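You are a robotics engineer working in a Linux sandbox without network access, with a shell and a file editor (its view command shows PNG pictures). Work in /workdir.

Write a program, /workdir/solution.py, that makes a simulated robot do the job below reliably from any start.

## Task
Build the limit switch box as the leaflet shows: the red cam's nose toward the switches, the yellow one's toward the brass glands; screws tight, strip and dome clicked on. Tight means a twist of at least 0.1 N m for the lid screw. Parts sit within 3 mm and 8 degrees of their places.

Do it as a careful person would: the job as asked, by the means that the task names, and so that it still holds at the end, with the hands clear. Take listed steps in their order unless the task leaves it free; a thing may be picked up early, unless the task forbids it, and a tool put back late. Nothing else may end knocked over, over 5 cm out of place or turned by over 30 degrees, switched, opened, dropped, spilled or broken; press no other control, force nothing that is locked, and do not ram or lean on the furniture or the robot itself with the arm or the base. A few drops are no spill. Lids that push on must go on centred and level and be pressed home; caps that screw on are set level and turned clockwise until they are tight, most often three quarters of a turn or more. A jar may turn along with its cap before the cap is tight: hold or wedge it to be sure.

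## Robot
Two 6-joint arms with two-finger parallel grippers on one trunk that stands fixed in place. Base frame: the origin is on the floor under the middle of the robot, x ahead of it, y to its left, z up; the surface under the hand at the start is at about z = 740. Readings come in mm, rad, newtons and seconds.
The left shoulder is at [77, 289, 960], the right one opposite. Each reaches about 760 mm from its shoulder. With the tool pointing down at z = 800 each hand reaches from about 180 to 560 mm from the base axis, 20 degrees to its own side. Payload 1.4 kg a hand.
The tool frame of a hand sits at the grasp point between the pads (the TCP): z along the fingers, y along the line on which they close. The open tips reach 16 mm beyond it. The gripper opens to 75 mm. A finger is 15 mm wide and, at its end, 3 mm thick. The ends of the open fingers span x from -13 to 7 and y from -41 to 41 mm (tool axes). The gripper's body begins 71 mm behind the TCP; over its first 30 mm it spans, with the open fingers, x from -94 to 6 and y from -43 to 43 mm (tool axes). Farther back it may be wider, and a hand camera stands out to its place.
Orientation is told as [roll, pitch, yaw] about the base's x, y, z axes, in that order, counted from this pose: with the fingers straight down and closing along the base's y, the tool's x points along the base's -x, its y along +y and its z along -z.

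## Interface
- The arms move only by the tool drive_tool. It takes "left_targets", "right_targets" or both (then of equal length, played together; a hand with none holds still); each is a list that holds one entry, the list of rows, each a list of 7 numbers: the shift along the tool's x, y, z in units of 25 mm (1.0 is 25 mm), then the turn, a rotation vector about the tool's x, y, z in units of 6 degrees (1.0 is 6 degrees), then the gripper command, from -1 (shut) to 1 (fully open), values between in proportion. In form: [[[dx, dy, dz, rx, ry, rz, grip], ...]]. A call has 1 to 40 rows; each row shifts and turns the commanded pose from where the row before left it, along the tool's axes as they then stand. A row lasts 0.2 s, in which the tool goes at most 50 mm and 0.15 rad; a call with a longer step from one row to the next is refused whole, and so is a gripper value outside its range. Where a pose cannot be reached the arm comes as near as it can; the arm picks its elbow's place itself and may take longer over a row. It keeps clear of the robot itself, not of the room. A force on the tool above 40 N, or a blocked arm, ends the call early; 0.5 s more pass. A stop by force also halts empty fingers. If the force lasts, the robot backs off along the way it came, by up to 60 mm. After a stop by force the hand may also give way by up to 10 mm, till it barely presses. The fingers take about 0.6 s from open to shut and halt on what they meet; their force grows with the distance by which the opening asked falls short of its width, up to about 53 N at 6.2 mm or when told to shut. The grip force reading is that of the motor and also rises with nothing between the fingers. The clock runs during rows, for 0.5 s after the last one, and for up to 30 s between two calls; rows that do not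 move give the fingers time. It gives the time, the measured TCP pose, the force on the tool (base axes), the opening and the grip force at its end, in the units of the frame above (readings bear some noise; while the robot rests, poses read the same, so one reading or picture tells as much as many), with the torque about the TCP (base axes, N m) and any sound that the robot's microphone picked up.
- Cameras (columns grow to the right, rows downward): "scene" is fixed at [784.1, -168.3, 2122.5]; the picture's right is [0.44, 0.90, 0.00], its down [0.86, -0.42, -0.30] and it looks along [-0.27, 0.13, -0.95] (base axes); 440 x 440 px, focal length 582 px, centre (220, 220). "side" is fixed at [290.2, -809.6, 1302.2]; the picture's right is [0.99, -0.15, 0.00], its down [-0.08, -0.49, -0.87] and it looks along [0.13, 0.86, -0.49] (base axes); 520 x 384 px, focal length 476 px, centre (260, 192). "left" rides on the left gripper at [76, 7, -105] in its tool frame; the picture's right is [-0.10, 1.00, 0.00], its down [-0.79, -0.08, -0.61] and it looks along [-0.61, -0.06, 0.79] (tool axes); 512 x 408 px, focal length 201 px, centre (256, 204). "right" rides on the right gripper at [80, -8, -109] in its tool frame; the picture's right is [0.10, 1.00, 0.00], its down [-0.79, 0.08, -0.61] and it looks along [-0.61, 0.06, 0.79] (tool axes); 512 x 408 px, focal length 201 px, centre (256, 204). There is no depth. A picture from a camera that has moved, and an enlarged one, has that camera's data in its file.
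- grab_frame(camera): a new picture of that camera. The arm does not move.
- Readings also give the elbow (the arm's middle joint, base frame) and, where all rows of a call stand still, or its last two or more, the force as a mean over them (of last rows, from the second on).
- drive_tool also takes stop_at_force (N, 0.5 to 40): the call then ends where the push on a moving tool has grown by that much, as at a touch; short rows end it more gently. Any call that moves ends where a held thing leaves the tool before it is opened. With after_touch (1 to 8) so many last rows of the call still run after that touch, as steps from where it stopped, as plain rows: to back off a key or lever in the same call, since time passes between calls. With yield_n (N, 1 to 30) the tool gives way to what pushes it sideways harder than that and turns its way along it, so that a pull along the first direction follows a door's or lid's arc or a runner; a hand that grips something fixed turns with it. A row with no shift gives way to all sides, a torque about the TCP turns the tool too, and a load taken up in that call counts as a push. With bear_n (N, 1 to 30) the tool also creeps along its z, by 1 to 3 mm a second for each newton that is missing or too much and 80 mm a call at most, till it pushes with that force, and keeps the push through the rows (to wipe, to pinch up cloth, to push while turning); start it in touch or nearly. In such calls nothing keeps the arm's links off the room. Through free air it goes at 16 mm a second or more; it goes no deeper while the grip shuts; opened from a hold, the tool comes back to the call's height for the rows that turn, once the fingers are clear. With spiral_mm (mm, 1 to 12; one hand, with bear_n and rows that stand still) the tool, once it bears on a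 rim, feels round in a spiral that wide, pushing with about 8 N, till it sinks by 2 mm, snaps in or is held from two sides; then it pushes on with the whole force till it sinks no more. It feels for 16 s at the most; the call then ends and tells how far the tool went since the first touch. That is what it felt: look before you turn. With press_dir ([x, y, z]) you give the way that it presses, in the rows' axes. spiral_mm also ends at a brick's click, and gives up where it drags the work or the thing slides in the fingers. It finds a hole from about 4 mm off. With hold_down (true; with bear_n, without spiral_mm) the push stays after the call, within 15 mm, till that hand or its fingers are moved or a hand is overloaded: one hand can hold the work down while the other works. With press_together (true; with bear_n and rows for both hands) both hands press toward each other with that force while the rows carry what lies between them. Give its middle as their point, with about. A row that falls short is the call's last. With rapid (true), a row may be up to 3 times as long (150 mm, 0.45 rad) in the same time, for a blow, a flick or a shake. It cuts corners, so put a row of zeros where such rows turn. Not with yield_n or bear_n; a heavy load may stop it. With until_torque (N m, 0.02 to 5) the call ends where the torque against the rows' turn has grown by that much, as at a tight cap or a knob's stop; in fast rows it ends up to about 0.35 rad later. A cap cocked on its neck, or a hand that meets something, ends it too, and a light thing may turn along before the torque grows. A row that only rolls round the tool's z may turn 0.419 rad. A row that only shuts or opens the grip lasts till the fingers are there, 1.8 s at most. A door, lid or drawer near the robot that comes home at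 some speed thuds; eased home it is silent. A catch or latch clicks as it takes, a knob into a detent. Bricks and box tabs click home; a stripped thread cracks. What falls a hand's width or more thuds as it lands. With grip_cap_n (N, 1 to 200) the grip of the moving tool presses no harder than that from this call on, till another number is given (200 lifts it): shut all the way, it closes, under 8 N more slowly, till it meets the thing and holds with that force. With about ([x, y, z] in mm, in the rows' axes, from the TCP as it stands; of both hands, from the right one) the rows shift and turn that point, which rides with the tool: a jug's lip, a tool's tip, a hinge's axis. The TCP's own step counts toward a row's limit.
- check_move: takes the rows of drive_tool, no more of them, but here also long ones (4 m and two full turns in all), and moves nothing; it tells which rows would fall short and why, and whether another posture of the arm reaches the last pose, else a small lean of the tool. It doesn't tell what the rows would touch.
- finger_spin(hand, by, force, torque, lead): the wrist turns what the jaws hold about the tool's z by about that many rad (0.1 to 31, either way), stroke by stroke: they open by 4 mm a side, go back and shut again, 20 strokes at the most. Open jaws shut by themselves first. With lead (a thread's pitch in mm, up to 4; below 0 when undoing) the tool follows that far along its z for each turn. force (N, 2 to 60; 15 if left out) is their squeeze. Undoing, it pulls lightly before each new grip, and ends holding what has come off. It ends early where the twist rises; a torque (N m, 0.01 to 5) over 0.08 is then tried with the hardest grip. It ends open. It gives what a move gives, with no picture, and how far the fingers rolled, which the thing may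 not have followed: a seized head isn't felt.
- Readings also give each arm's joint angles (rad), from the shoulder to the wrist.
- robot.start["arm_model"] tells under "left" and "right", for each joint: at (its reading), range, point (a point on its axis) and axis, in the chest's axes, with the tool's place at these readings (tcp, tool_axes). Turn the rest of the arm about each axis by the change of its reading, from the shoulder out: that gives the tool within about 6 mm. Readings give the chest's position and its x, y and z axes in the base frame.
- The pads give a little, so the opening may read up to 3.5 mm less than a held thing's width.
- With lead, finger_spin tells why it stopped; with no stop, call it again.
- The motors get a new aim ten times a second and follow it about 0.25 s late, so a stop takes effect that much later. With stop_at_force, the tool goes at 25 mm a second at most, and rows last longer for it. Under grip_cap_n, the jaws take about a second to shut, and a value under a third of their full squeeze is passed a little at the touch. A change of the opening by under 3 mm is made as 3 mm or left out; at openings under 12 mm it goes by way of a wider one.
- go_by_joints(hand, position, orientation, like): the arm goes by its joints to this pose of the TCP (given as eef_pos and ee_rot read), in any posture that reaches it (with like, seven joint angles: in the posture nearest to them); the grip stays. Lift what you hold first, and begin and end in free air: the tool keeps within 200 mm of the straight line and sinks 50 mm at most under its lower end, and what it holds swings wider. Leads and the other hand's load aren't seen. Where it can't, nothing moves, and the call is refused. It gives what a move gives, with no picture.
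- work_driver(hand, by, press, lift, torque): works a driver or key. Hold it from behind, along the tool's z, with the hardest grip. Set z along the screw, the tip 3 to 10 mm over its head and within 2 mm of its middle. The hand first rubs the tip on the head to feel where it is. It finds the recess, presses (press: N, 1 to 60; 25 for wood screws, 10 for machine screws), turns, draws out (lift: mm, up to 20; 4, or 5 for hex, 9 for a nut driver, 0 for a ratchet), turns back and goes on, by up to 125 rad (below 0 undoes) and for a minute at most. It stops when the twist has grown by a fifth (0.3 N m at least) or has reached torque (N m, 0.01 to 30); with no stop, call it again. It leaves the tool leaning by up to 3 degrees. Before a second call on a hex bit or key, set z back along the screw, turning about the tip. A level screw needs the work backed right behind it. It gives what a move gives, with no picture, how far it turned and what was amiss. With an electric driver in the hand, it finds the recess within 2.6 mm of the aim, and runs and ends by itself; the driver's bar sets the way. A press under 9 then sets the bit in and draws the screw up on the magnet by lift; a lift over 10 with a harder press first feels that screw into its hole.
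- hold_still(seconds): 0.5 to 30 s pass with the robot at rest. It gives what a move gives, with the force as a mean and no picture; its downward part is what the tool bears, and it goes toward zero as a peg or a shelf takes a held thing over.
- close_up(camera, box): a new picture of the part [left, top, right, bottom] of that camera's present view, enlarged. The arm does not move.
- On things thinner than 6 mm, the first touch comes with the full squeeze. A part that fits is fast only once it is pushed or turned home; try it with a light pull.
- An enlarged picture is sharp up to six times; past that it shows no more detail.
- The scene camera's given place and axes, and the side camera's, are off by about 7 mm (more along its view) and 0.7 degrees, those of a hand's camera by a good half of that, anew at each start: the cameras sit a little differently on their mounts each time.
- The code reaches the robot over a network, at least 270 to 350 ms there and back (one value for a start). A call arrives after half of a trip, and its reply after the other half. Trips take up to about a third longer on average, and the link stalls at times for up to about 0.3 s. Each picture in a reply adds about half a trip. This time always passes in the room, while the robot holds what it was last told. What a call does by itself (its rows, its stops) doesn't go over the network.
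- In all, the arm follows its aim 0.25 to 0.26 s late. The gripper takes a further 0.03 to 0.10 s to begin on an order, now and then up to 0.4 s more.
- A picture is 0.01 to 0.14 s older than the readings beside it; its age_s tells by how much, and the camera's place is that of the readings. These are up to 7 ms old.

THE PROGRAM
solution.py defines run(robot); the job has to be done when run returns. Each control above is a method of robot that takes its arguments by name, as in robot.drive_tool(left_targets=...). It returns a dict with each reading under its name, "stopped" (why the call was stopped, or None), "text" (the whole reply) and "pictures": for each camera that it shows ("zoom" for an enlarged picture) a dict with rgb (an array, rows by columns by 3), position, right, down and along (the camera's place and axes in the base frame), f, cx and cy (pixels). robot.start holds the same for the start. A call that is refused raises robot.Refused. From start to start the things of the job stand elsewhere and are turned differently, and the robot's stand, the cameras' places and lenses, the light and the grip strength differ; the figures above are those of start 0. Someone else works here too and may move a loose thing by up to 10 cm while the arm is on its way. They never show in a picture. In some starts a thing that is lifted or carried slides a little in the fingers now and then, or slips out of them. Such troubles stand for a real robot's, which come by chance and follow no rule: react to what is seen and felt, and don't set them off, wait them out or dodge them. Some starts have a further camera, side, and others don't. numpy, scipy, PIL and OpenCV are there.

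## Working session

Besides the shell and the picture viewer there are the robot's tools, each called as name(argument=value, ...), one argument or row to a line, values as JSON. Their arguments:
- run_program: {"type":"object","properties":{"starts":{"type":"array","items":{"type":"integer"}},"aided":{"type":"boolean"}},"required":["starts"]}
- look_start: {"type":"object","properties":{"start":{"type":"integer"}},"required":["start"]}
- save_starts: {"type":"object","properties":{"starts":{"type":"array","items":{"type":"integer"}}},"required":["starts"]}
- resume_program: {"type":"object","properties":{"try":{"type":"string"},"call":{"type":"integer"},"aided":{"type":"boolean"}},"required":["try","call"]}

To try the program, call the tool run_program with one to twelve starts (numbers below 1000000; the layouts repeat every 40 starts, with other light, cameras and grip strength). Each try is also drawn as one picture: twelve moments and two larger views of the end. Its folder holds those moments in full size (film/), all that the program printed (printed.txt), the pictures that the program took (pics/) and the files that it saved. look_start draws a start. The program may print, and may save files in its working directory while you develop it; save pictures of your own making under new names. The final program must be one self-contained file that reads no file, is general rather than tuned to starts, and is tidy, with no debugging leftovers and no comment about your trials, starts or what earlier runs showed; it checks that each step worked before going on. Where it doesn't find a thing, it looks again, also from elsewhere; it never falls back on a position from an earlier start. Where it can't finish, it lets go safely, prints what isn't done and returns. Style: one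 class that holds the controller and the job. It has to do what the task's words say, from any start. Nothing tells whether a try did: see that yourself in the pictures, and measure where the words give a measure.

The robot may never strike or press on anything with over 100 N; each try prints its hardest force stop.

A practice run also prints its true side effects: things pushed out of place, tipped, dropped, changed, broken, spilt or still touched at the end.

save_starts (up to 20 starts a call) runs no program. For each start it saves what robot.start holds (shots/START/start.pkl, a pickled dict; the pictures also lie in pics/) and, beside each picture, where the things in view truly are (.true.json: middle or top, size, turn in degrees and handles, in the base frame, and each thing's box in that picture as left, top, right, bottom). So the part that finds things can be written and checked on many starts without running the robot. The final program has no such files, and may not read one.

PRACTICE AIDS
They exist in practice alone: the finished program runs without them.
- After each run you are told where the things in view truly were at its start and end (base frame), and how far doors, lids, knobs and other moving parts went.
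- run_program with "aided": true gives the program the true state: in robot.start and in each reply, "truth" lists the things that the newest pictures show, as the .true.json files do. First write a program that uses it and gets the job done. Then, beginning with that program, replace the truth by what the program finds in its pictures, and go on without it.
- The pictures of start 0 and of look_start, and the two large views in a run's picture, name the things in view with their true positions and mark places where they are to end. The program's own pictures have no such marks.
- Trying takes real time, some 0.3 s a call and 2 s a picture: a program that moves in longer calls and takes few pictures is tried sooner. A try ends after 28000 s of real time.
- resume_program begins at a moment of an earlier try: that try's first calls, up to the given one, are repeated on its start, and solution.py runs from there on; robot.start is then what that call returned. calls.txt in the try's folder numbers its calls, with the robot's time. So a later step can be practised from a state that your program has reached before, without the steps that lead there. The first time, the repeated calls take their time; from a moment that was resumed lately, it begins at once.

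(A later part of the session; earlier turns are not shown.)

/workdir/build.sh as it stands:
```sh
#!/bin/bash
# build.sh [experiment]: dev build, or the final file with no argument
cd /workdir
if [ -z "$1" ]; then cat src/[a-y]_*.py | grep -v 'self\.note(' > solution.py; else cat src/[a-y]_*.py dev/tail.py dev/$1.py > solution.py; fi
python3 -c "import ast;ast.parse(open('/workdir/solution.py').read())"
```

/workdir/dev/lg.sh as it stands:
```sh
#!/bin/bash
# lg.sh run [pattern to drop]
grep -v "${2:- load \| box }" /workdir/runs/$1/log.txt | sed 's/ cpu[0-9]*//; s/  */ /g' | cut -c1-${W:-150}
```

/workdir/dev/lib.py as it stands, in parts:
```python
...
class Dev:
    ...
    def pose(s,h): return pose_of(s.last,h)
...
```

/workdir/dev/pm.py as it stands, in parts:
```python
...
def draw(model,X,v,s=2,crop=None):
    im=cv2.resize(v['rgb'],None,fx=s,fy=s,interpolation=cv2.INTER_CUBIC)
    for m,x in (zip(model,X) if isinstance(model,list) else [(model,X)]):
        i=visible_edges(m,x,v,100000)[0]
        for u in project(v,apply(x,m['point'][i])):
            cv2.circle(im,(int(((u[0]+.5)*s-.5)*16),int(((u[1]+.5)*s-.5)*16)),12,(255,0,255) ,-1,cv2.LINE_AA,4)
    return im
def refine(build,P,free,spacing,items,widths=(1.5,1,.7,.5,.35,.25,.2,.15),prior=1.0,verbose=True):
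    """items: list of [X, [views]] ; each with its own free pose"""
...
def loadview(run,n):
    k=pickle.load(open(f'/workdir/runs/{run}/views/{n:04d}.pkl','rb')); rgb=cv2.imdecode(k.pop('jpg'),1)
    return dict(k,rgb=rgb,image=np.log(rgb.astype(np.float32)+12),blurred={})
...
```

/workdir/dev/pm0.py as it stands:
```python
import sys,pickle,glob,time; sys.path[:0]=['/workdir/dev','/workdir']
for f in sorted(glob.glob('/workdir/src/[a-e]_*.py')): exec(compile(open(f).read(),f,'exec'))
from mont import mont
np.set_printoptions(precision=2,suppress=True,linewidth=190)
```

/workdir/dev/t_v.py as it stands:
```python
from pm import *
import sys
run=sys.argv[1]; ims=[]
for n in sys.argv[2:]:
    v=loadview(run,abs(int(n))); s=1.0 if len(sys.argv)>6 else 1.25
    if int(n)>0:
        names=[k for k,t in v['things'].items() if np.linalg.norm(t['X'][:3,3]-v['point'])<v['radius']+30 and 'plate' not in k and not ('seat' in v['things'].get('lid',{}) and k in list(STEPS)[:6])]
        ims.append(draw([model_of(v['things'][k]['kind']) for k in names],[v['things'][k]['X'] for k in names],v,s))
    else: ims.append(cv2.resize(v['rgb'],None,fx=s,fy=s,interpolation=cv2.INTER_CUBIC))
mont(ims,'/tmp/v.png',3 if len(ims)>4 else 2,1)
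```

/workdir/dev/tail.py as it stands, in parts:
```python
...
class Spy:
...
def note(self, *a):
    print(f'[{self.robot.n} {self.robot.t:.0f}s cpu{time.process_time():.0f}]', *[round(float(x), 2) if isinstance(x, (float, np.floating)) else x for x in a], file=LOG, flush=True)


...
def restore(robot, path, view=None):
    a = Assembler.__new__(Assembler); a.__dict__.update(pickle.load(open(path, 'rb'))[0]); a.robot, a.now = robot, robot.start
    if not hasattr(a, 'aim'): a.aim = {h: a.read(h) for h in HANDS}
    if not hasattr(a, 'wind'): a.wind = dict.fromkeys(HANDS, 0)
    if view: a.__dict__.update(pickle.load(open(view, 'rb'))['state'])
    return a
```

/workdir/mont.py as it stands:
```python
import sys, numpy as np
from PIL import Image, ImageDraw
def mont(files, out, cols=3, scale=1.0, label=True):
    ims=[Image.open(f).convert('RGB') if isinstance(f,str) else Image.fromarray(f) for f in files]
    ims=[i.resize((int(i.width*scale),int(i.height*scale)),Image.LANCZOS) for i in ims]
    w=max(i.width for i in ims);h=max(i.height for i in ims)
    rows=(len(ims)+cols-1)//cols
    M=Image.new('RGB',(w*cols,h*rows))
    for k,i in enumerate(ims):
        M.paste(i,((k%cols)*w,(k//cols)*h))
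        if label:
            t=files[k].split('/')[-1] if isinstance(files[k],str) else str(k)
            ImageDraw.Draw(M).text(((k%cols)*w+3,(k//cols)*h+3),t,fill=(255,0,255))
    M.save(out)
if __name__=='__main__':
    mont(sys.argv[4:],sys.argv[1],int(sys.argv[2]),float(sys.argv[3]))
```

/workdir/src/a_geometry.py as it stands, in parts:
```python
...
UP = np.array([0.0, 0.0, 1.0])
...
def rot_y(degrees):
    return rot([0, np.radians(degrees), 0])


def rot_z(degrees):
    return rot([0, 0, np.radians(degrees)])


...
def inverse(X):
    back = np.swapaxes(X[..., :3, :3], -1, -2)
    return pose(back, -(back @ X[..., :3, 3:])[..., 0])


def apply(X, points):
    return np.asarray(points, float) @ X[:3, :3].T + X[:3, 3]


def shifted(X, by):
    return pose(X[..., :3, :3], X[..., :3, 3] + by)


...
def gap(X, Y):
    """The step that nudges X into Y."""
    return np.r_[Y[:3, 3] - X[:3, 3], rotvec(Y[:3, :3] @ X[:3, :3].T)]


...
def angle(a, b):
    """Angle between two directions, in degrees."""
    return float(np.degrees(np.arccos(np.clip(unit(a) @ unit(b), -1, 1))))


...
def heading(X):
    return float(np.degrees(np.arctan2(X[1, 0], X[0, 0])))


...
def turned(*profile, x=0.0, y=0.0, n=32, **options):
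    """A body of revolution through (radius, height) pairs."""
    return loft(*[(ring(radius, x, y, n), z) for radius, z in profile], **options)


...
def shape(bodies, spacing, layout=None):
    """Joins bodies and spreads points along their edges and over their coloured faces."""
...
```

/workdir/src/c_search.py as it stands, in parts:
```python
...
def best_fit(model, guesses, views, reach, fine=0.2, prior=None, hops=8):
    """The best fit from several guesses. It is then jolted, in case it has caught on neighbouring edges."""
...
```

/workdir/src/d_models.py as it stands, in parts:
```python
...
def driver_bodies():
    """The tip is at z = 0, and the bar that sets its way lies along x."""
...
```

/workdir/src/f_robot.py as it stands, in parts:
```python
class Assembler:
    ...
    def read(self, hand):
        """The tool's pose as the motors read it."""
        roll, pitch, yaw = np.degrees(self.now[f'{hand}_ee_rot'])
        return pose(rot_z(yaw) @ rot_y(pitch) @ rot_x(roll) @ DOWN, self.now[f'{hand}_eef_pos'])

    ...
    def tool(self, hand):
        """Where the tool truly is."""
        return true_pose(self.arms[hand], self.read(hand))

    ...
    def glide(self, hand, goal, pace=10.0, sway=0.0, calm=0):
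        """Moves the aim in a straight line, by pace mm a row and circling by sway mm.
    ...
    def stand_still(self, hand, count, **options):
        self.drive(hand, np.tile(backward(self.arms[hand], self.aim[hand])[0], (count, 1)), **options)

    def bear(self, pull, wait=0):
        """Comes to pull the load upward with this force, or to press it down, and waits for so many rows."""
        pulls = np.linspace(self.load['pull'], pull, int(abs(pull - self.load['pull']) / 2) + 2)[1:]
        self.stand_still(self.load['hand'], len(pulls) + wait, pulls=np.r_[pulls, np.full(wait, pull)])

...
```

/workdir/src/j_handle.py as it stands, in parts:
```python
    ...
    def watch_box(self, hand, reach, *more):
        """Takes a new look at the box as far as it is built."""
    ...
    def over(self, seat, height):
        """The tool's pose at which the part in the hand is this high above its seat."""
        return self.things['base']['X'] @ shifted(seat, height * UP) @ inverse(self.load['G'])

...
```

resume_program(
  try="027_start17",
  call=534,
)

```text
start 17: the program ran to its end; ended at 1192 s after 42 calls; force stops 0; side effects: sb driver power is still touched; picture: runs/028_start17/film.png
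truly, at the start (base frame, mm): switch box base middle [361.0, -59.0, 796.0], turned -90.0 degrees; micro switch middle [361.0, 192.0, 756.0], turned -90.0 degrees; micro switch middle [382.0, 122.0, 753.0], turned -77.0 degrees; switch spacer middle [268.0, 19.0, 743.0], turned -84.0 degrees; red cam middle [240.0, 257.0, 748.0], turned 65.0 degrees; yellow cam middle [490.0, 276.0, 750.0], turned 104.0 degrees; switch box lid middle [466.0, -313.0, 777.0], turned -22.0 degrees; beacon drum middle [524.0, -143.0, 752.0], turned -148.0 degrees; terminal strip middle [412.0, -192.0, 748.0], turned -120.0 degrees; lid screw middle [438.0, -12.0, 744.0], turned 139.0 degrees; lid screw middle [479.0, -201.0, 744.0], turned 94.0 degrees; clear dome middle [246.0, -365.0, 755.0], turned 134.0 degrees; electric cross screwdriver middle [535.0, 163.0, 899.0], turned -91.0 degrees; way bar (green end pushed in: it drives in; red: o middle [531.0, 163.0, 848.0], slid to 5.0 (shut -5.0, open 5.0); electric cross screwdriver shaft middle [536.0, 163.0, 795.0], turned to 0.0 degrees (shut 0.0, open 360.0); leaflet middle [727.0, -102.0, 873.0], turned -102.0 degrees
truly, at the end (base frame, mm): switch box base middle [364.0, -59.0, 796.0], turned -94.0 degrees; switch box lid middle [367.0, -60.0, 817.0], turned -94.0 degrees; beacon drum middle [524.0, -143.0, 752.0], turned -148.0 degrees; lid screw middle [438.0, -12.0, 744.0], turned 139.0 degrees; lid screw middle [361.0, -137.0, 788.0], turned -178.0 degrees; clear dome middle [246.0, -365.0, 755.0], turned 134.0 degrees; electric cross screwdriver middle [365.0, -138.0, 973.0], turned -110.0 degrees; electric cross screwdriver shaft middle [360.0, -138.0, 869.0], turned to -1963.9 degrees (shut 0.0, open 360.0);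 leaflet middle [727.0, -102.0, 873.0], turned -102.0 degrees
truly, parts that move: way bar (green end pushed in: it drives in; red: o slides from -5 (shut) to 5 (open) mm: 5 at the start, 5 to 5 on the way, 5 at the end; electric cross screwdriver shaft turns from 0 (shut) to 360 (open) degrees: 0 at the start, -1963.9 to 0 on the way, -1963.9 at the end
```

```bash
cd /workdir; W=200 dev/lg.sh $(ls runs | tail -1) XXX
```

```text
[1 1125s] [ inf inf inf inf inf inf inf inf inf inf inf inf inf inf inf inf inf 5.4 4.67 4.41 4.16 3.78 3.29 2.75 2.2 1.76 1.83 inf inf inf inf inf inf inf inf inf] -110.0
[3 1129s] load driver 1.15 1.15 [ 1.07 -0.26 -0.85 -0.4 0.38 -0.51]
[4 1129s] box 0.92 [ 1.44 2.21 0.36 -0.99 0.32 0.31] [2.16 0.76 2.33]
[4 1129s] OFFSET [ 4.81 -1.51 59.74 0.17 0.65 0.44] [3.1, -3.1, -1.9]
[7 1137s] load driver 1.15 1.15 [ 0.96 -0.23 -0.66 -0.17 0.39 -0.24]
[8 1137s] box 0.62 [ 1.04 -0.19 0.05 0.03 -0.61 -0.23] [0.5 0.27 0.39]
[8 1137s] OFFSET [ 0.38 0.62 14.32 -0.56 -0.22 -0.2 ] [0.1, -0.4, -2.4]
[13 1146s] load driver 1.14 1.14 [ 0.73 -0.24 -0.37 -0.37 0.23 -0.48]
[14 1146s] box 0.6 [-0.59 -1.07 -0.2 -0.02 -0.25 -0.3 ] [0.45 0.23 0.29]
[14 1146s] OFFSET [-0.44 1.06 4.03 -0.25 -0.01 0.65] [-2.3, 4.2, -4.0]
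[20 1157s] load driver 1.12 1.12 [ 1.12 -0.17 -0.78 -0.11 0.47 -0.13]
[21 1157s] box 0.6 [ 0.5 -0.09 -0.2 -0.05 -0.1 -0.02] [0.45 0.23 0.29]
[21 1157s] OFFSET [ 0.24 -1.55 3.67 -0.27 0.29 -0.49] [-1.0, 1.3, -3.8]
[23 1157s] STATE over
[24 1164s] tip [-1.32 0.92 -1.79] [0.0, -1.7, -1.5]
[26 1168s] pressed 3 [-0.98 -0.12 -2.67] [1.0, -0.5, -0.5] [0.05, -0.1, -0.01] 0.71
[28 1171s] pressed 6 [-1.53 -0.03 -3.79] [-1.5, 0.9, 5.9] [0.13, 0.16, 0.04] 0.66
[30 1175s] pressed 9 [-1.52 -1.16 -6.04] [-1.0, 1.3, 7.8] [0.11, 0.08, 0.06] 0.44
[32 1178s] pressed 12 [ -2.29 -1.49 -10.26] [0.5, -0.1, 5.8] [0.01, -0.09, 0.15] 0.2
 [34] drive_tool {} None heard: click
[34 1181s] pressed 12 [ -0.59 -0.66 -10.4 ] [1.3, -0.1, 5.5] [-0.09, -0.27, 0.12] 0.35
[36 1184s] pressed 15 [ -0.1 1.74 -11.22] [-1.3, 1.6, 15.7] [0.24, 0.35, 0.11] 0.86
[38 1188s] eased [ 2.44 4.89 -8.49]
[40 1191s] load driver 1.06 1.12 [ 0.97 -0.77 -1.03 -0.18 0.59 -0.54]
[41 1191s] box 0.38 [-0.87 0.15 1.09 -0.21 -0.67 -0.52] [0.59 0.32 0.44]
[41 1191s] OFFSET [ 3.24 4.5 15.67 -1.28 -0.22 1.3 ] [-0.8, -0.1, -3.8]
```

```bash
cd /workdir/dev; export OMP_NUM_THREADS=1; python3 t_v.py 028_start17 21 22 -25 -31 -35 42
```

```text
(no output)
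```

View /tmp/v.png

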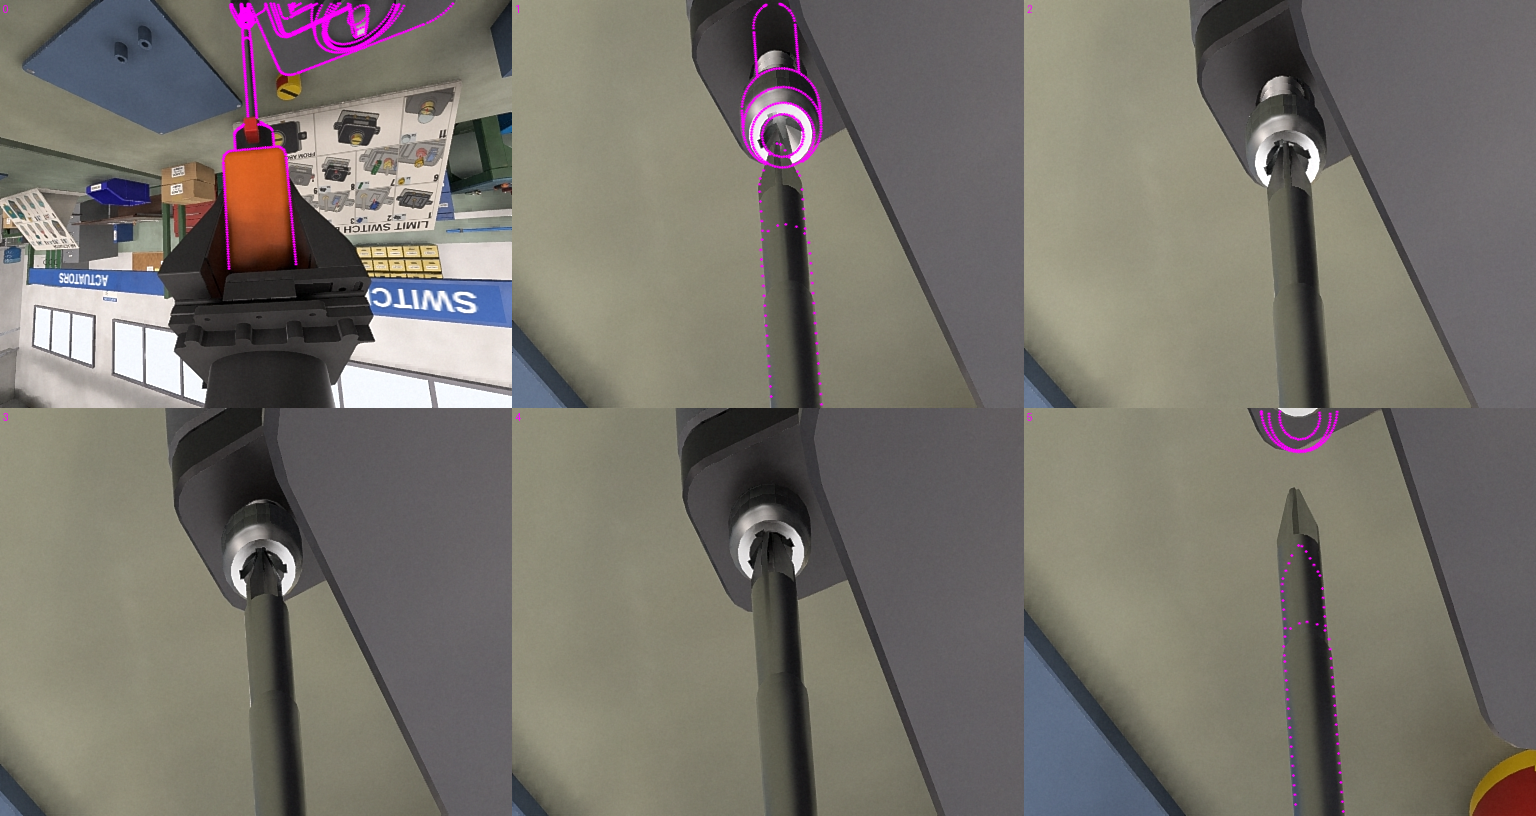

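```bash
cd /workdir/dev; export OMP_NUM_THREADS=1 OPENBLAS_NUM_THREADS=1; cat > fit_tip.py <<'E'
from pm import *
def build(P):
    b=driver_bodies()
    b[1]=turned((P['r0'],P['z0']),(P['r1'],P['z1']),(P['r1'],P['z2']),n=16,weight=5.); b[2]=turned((P['r2'],P['z2']),(P['r2'],86),n=16)
    return b
P=dict(r0=.8,z0=0,r1=2.9,z1=6,z2=17,r2=3.3); M=shape(build(P),.5); items=[]
for run,ns in (('027_start17',(18,19)),('027_start17',(21,22)),('028_start17',(7,9,10)),('028_start17',(40,42))):
    V=[loadview(run,n) for n in ns]; X=V[0]['things']['driver']['X']
    if run[2]=='7':
        X,sc,_=best_fit(M,[shifted(X,np.array([dx,dy,-5.])) for dx in(-6,0,6) for dy in (12,18,24,30)],V,6,.3)
    else: X,sc,_=best_fit(M,[X@pose(at=138*UP)@pose(rot_y(t))@pose(at=-138*UP) for t in(-4,-2,0,2,4)],V,3,.3)
    print(sc,gap(V[0]['things']['driver']['X'],X)*[1,1,1,57,57,57]); items.append([X,V])
P=refine(build,P,list(P),.3,items,widths=(1,.7,.5,.35,.25,.2,.15,.15),prior=.2)
M=shape(build(P),.7)
mont([draw(M,it[0],it[1][j],1) for j in (1,) for it in items]+[draw(M,items[k][0],items[k][1][j],1) for k,j in((2,2),(3,0))],'/tmp/v.png',3,1)
E
python3 fit_tip.py; cat > exp6.py <<'E'


def run(robot):
    robot = Spy(robot); a = restore(robot, '/workdir/runs/028_start17/state_over.pkl')
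    try:
        hand = 'left'; head = np.array([78, 0, 63.0]); seat = pose(rot_z(-110), head)
        tip = lambda: apply(inverse(a.things['base']['X']), a.things['driver']['X'][:3, 3]) - head
        say = lambda *w: a.note(*w, tip(), a.now['left_ft_force'], a.now['left_wrist_torque'], angle(a.things['driver']['X'][:3, 2], UP))
        a.glide(hand, a.over(seat, -7), 0.6, 1.5); say('in')
        for force in (11, 7, 9, 11, 11, 15):
            a.aim[hand] = a.read(hand); a.bear(4.2 - force); say('pressed', force)
            for k in range(12):
                if 'heard:' in a.heard: break
                a.stand_still(hand, 1); say(k)
            a.aim[hand] = a.read(hand); a.bear(3); say('eased'); a.watch_box(hand, 8); a.note('YAW', heading(a.things['base']['X']))
        a.bear(4.2); a.glide(hand, shifted(a.tool(hand), 25 * UP), 3)
    except Exception:
        a.note(traceback.format_exc()); print('FAILED')
E
cd ..; ./build.sh exp6
```

```text
0.6271361397856838 [  1.86  30.62  -1.64   8.84  -2.39 -14.03]
0.7047503373223473 [-3.61 32.3  -2.57  7.15  0.56  1.74]
0.8054355289802494 [-0.18 -0.21  0.29  0.04  0.19 -0.51]
0.8054918846139113 [-7.56  2.48  0.87  1.01  3.02 -0.05]
{'r0': 1.05, 'z0': -0.45, 'r1': 3.01, 'z1': 5.94, 'z2': 15.59, 'r2': 3.18}
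```

View /tmp/v.png

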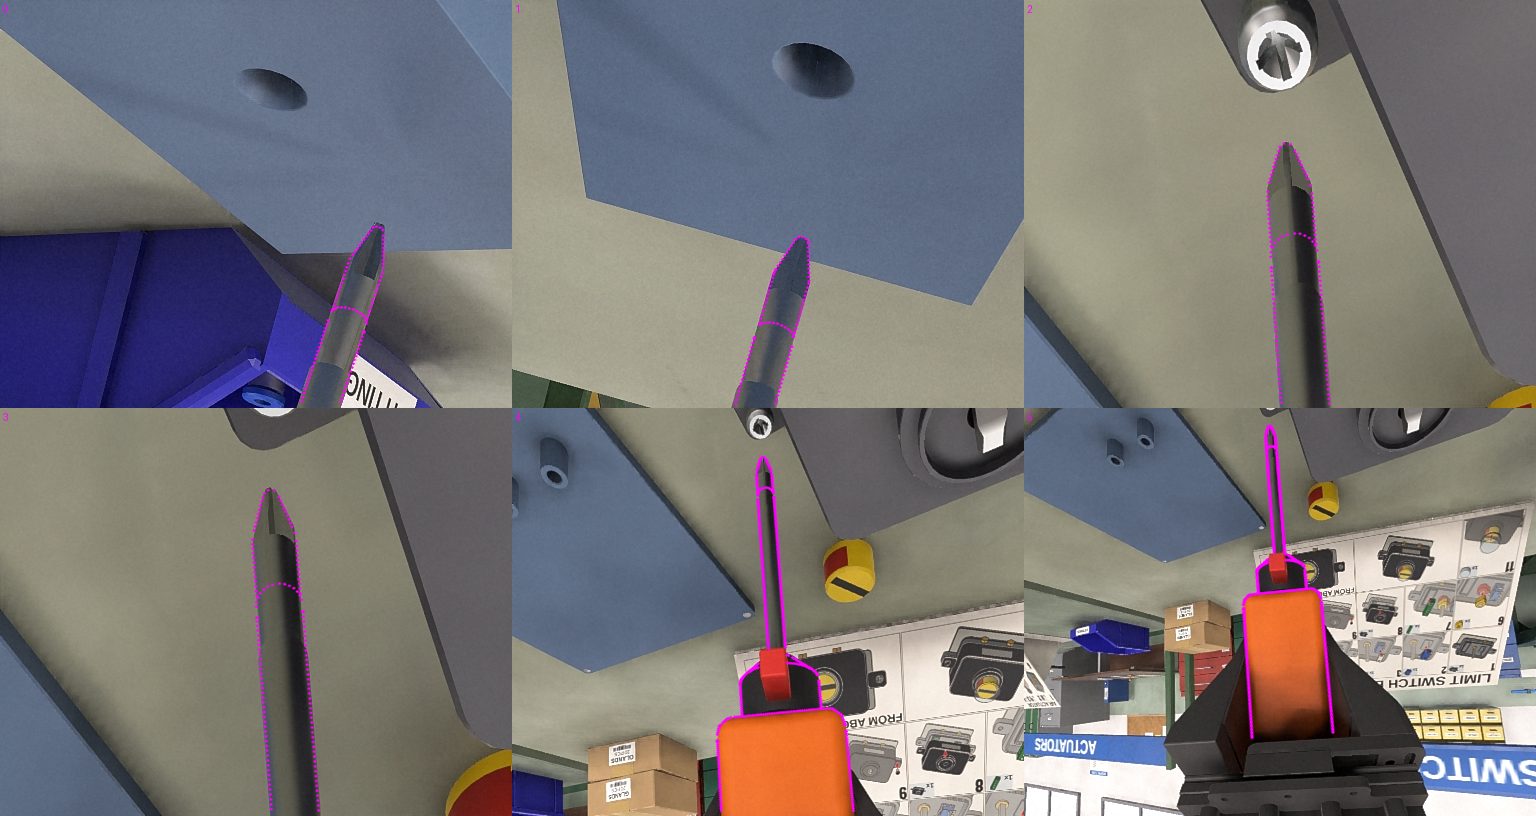

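resume_program(
  try="028_start17",
  call=557,
)

```text
start 17: the program ran to its end; ended at 1203 s after 29 calls; force stops 0; side effects: sb beacon on the floor; sb driver power is still touched; picture: runs/029_start17/film.png
truly, at the start (base frame, mm): switch box base middle [361.0, -59.0, 796.0], turned -90.0 degrees; micro switch middle [361.0, 192.0, 756.0], turned -90.0 degrees; micro switch middle [382.0, 122.0, 753.0], turned -77.0 degrees; switch spacer middle [268.0, 19.0, 743.0], turned -84.0 degrees; red cam middle [240.0, 257.0, 748.0], turned 65.0 degrees; yellow cam middle [490.0, 276.0, 750.0], turned 104.0 degrees; switch box lid middle [466.0, -313.0, 777.0], turned -22.0 degrees; beacon drum middle [524.0, -143.0, 752.0], turned -148.0 degrees; terminal strip middle [412.0, -192.0, 748.0], turned -120.0 degrees; lid screw middle [438.0, -12.0, 744.0], turned 139.0 degrees; lid screw middle [479.0, -201.0, 744.0], turned 94.0 degrees; clear dome middle [246.0, -365.0, 755.0], turned 134.0 degrees; electric cross screwdriver middle [535.0, 163.0, 899.0], turned -91.0 degrees; way bar (green end pushed in: it drives in; red: o middle [531.0, 163.0, 848.0], slid to 5.0 (shut -5.0, open 5.0); electric cross screwdriver shaft middle [536.0, 163.0, 795.0], turned to 0.0 degrees (shut 0.0, open 360.0); leaflet middle [727.0, -102.0, 873.0], turned -102.0 degrees
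truly, at the end (base frame, mm): switch box base middle [440.0, -155.0, 796.0], turned 141.0 degrees; switch box lid middle [438.0, -157.0, 817.0], turned 141.0 degrees; beacon drum middle [402.0, -741.0, 12.0], turned 48.0 degrees; lid screw middle [564.0, -44.0, 744.0], turned 143.0 degrees; lid screw middle [378.0, -108.0, 788.0], turned 56.0 degrees; clear dome middle [246.0, -365.0, 755.0], turned 134.0 degrees; electric cross screwdriver middle [369.0, -124.0, 958.0], turned -108.0 degrees; way bar (green end pushed in: it drives in; red: o middle [364.0, -122.0, 908.0], slid to 5.0 (shut -5.0, open 5.0); electric cross screwdriver shaft middle [368.0, -122.0, 854.0], turned to -2103.4 degrees (shut 0.0, open 360.0); leaflet middle [727.0, -102.0, 873.0], turned -102.0 degrees
truly, parts that move: way bar (green end pushed in: it drives in; red: o slides from -5 (shut) to 5 (open) mm: 5 at the start, 5 to 5 on the way, 5 at the end; electric cross screwdriver shaft turns from 0 (shut) to 360 (open) degrees: 0 at the start, -2103.4 to 0 on the way, -2103.4 at the end
```

```bash
cd /workdir; W=200 dev/lg.sh $(ls runs | tail -1) XXX
```

```text
[1 1164s] in [-0.6 -0.01 2.23] [-2.6, 1.3, -0.5] [0.14, 0.14, 0.0] 0.91
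[2 1166s] pressed 11 [-2.18 -0.42 -1.05] [-0.1, 0.9, 10.6] [0.19, 0.23, 0.08] 0.68
[3 1168s] 0 [-2.28 -0.37 -2.28] [-1.7, 1.8, 9.7] [0.15, 0.12, 0.04] 0.7
[4 1169s] 1 [-2.61 -0.18 -3.47] [-2.0, 1.3, 11.2] [0.21, 0.25, 0.05] 0.7
[5 1170s] 2 [-2.21 -0.43 -4.51] [-1.7, 1.2, 9.1] [0.15, 0.07, 0.02] 0.6
[6 1171s] 3 [-2.24 -0.78 -5.85] [-1.8, 1.7, 11.2] [0.2, 0.47, 0.58] 0.54
 [7] drive_tool {} None heard: click
[7 1172s] 4 [-1.94 -0.47 -5.77] [-3.2, 3.5, 16.0] [0.39, 0.56, 0.05] 0.43
[8 1174s] eased [ 0.13 1.13 -4.13] [-1.0, 1.3, -3.0] [0.04, -0.04, 0.02] 0.96
[9 1174s] box 0.3 [ 4.04 -1.33 2.11 0.55 -0.2 -0.77] [0.89 0.51 0.48]
[9 1174s] YAW -91.75
[10 1176s] pressed 7 [-1.65 -2.44 -6.2 ] [-0.3, -1.9, 4.8] [0.38, 0.22, 0.47] 1.1
 [11] drive_tool {} None heard: click
[11 1177s] 0 [-31.29 26.48 -7.08] [1.9, 2.5, 1.1] [0.3, -0.53, 0.73] 4.34
[12 1178s] eased [-30.05 26.58 -5.77] [2.0, 4.8, -4.0] [0.2, -0.41, 0.25] 4.26
[13 1178s] box 0.1 [-1.26 -1.07 1.32 0.68 -0.94 -0.36] [1.17 0.61 0.71]
[13 1178s] YAW -91.75
 [14] drive_tool {} None heard: thud
[14 1181s] pressed 9 [-31.64 26.17 -7.79] [0.0, 4.1, 4.1] [0.37, -0.66, 0.68] 5.14
 [15] drive_tool {} None heard: click
[15 1182s] eased [-29.95 26.81 -6.01] [2.2, 3.1, -6.0] [0.14, -0.58, 0.23] 4.77
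[16 1182s] box 0.12 [-0.99 -1.42 0.93 0.71 -0.32 -0.54] [1.25 0.62 0.77]
[16 1182s] YAW -91.75
[17 1185s] pressed 11 [-31.47 25.24 -8.04] [0.9, 5.0, 5.5] [0.26, -0.47, 0.26] 5.2
[18 1186s] 0 [-31.49 25.31 -7.96] [1.4, 1.5, 7.2] [0.39, -0.39, 0.49] 5.19
 [19] drive_tool {} None heard: click
[19 1187s] 1 [-31.75 25.28 -8.01] [3.1, 2.9, 8.1] [0.32, -0.41, 0.35] 5.14
[20 1189s] eased [-29.94 26.15 -5.96] [2.1, 3.9, -4.0] [0.18, -0.54, 0.21] 4.67
[21 1189s] box 0.11 [-0.99 -0.89 0.82 0.73 0.03 -0.9 ] [1.18 0.62 0.73]
[21 1189s] YAW -91.75
 [22] drive_tool {} None heard: click
[22 1191s] pressed 11 [-31.66 24.96 -8.09] [0.2, 2.4, 8.0] [0.38, -0.3, 0.58] 5.11
[23 1193s] eased [-29.78 26.07 -6.24] [2.0, 4.2, -4.6] [0.2, -0.48, 0.17] 4.7
[24 1193s] box 0.13 [-1.12 -1.56 -1.56 0.57 0.1 0.17] [1.28 0.63 0.82]
[24 1193s] YAW -91.75
 [25] drive_tool {} None heard: click
[25 1196s] pressed 15 [-32.18 24.57 -8.61] [1.7, 0.2, 13.3] [0.41, -0.27, 0.45] 5.23
[26 1198s] eased [-30. 25.9 -6.13] [2.0, 2.6, -1.2] [0.2, -0.39, 0.19] 4.68
[27 1198s] box 0.11 [-0.61 -0.5 1.3 0.88 -0.88 -0.51] [1.21 0.61 0.74]
[27 1198s] YAW -91.75
```

```bash
cd /workdir/dev; export OMP_NUM_THREADS=1; python3 t_v.py 029_start17 9 13 16 27
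```

```text
(no output)
```

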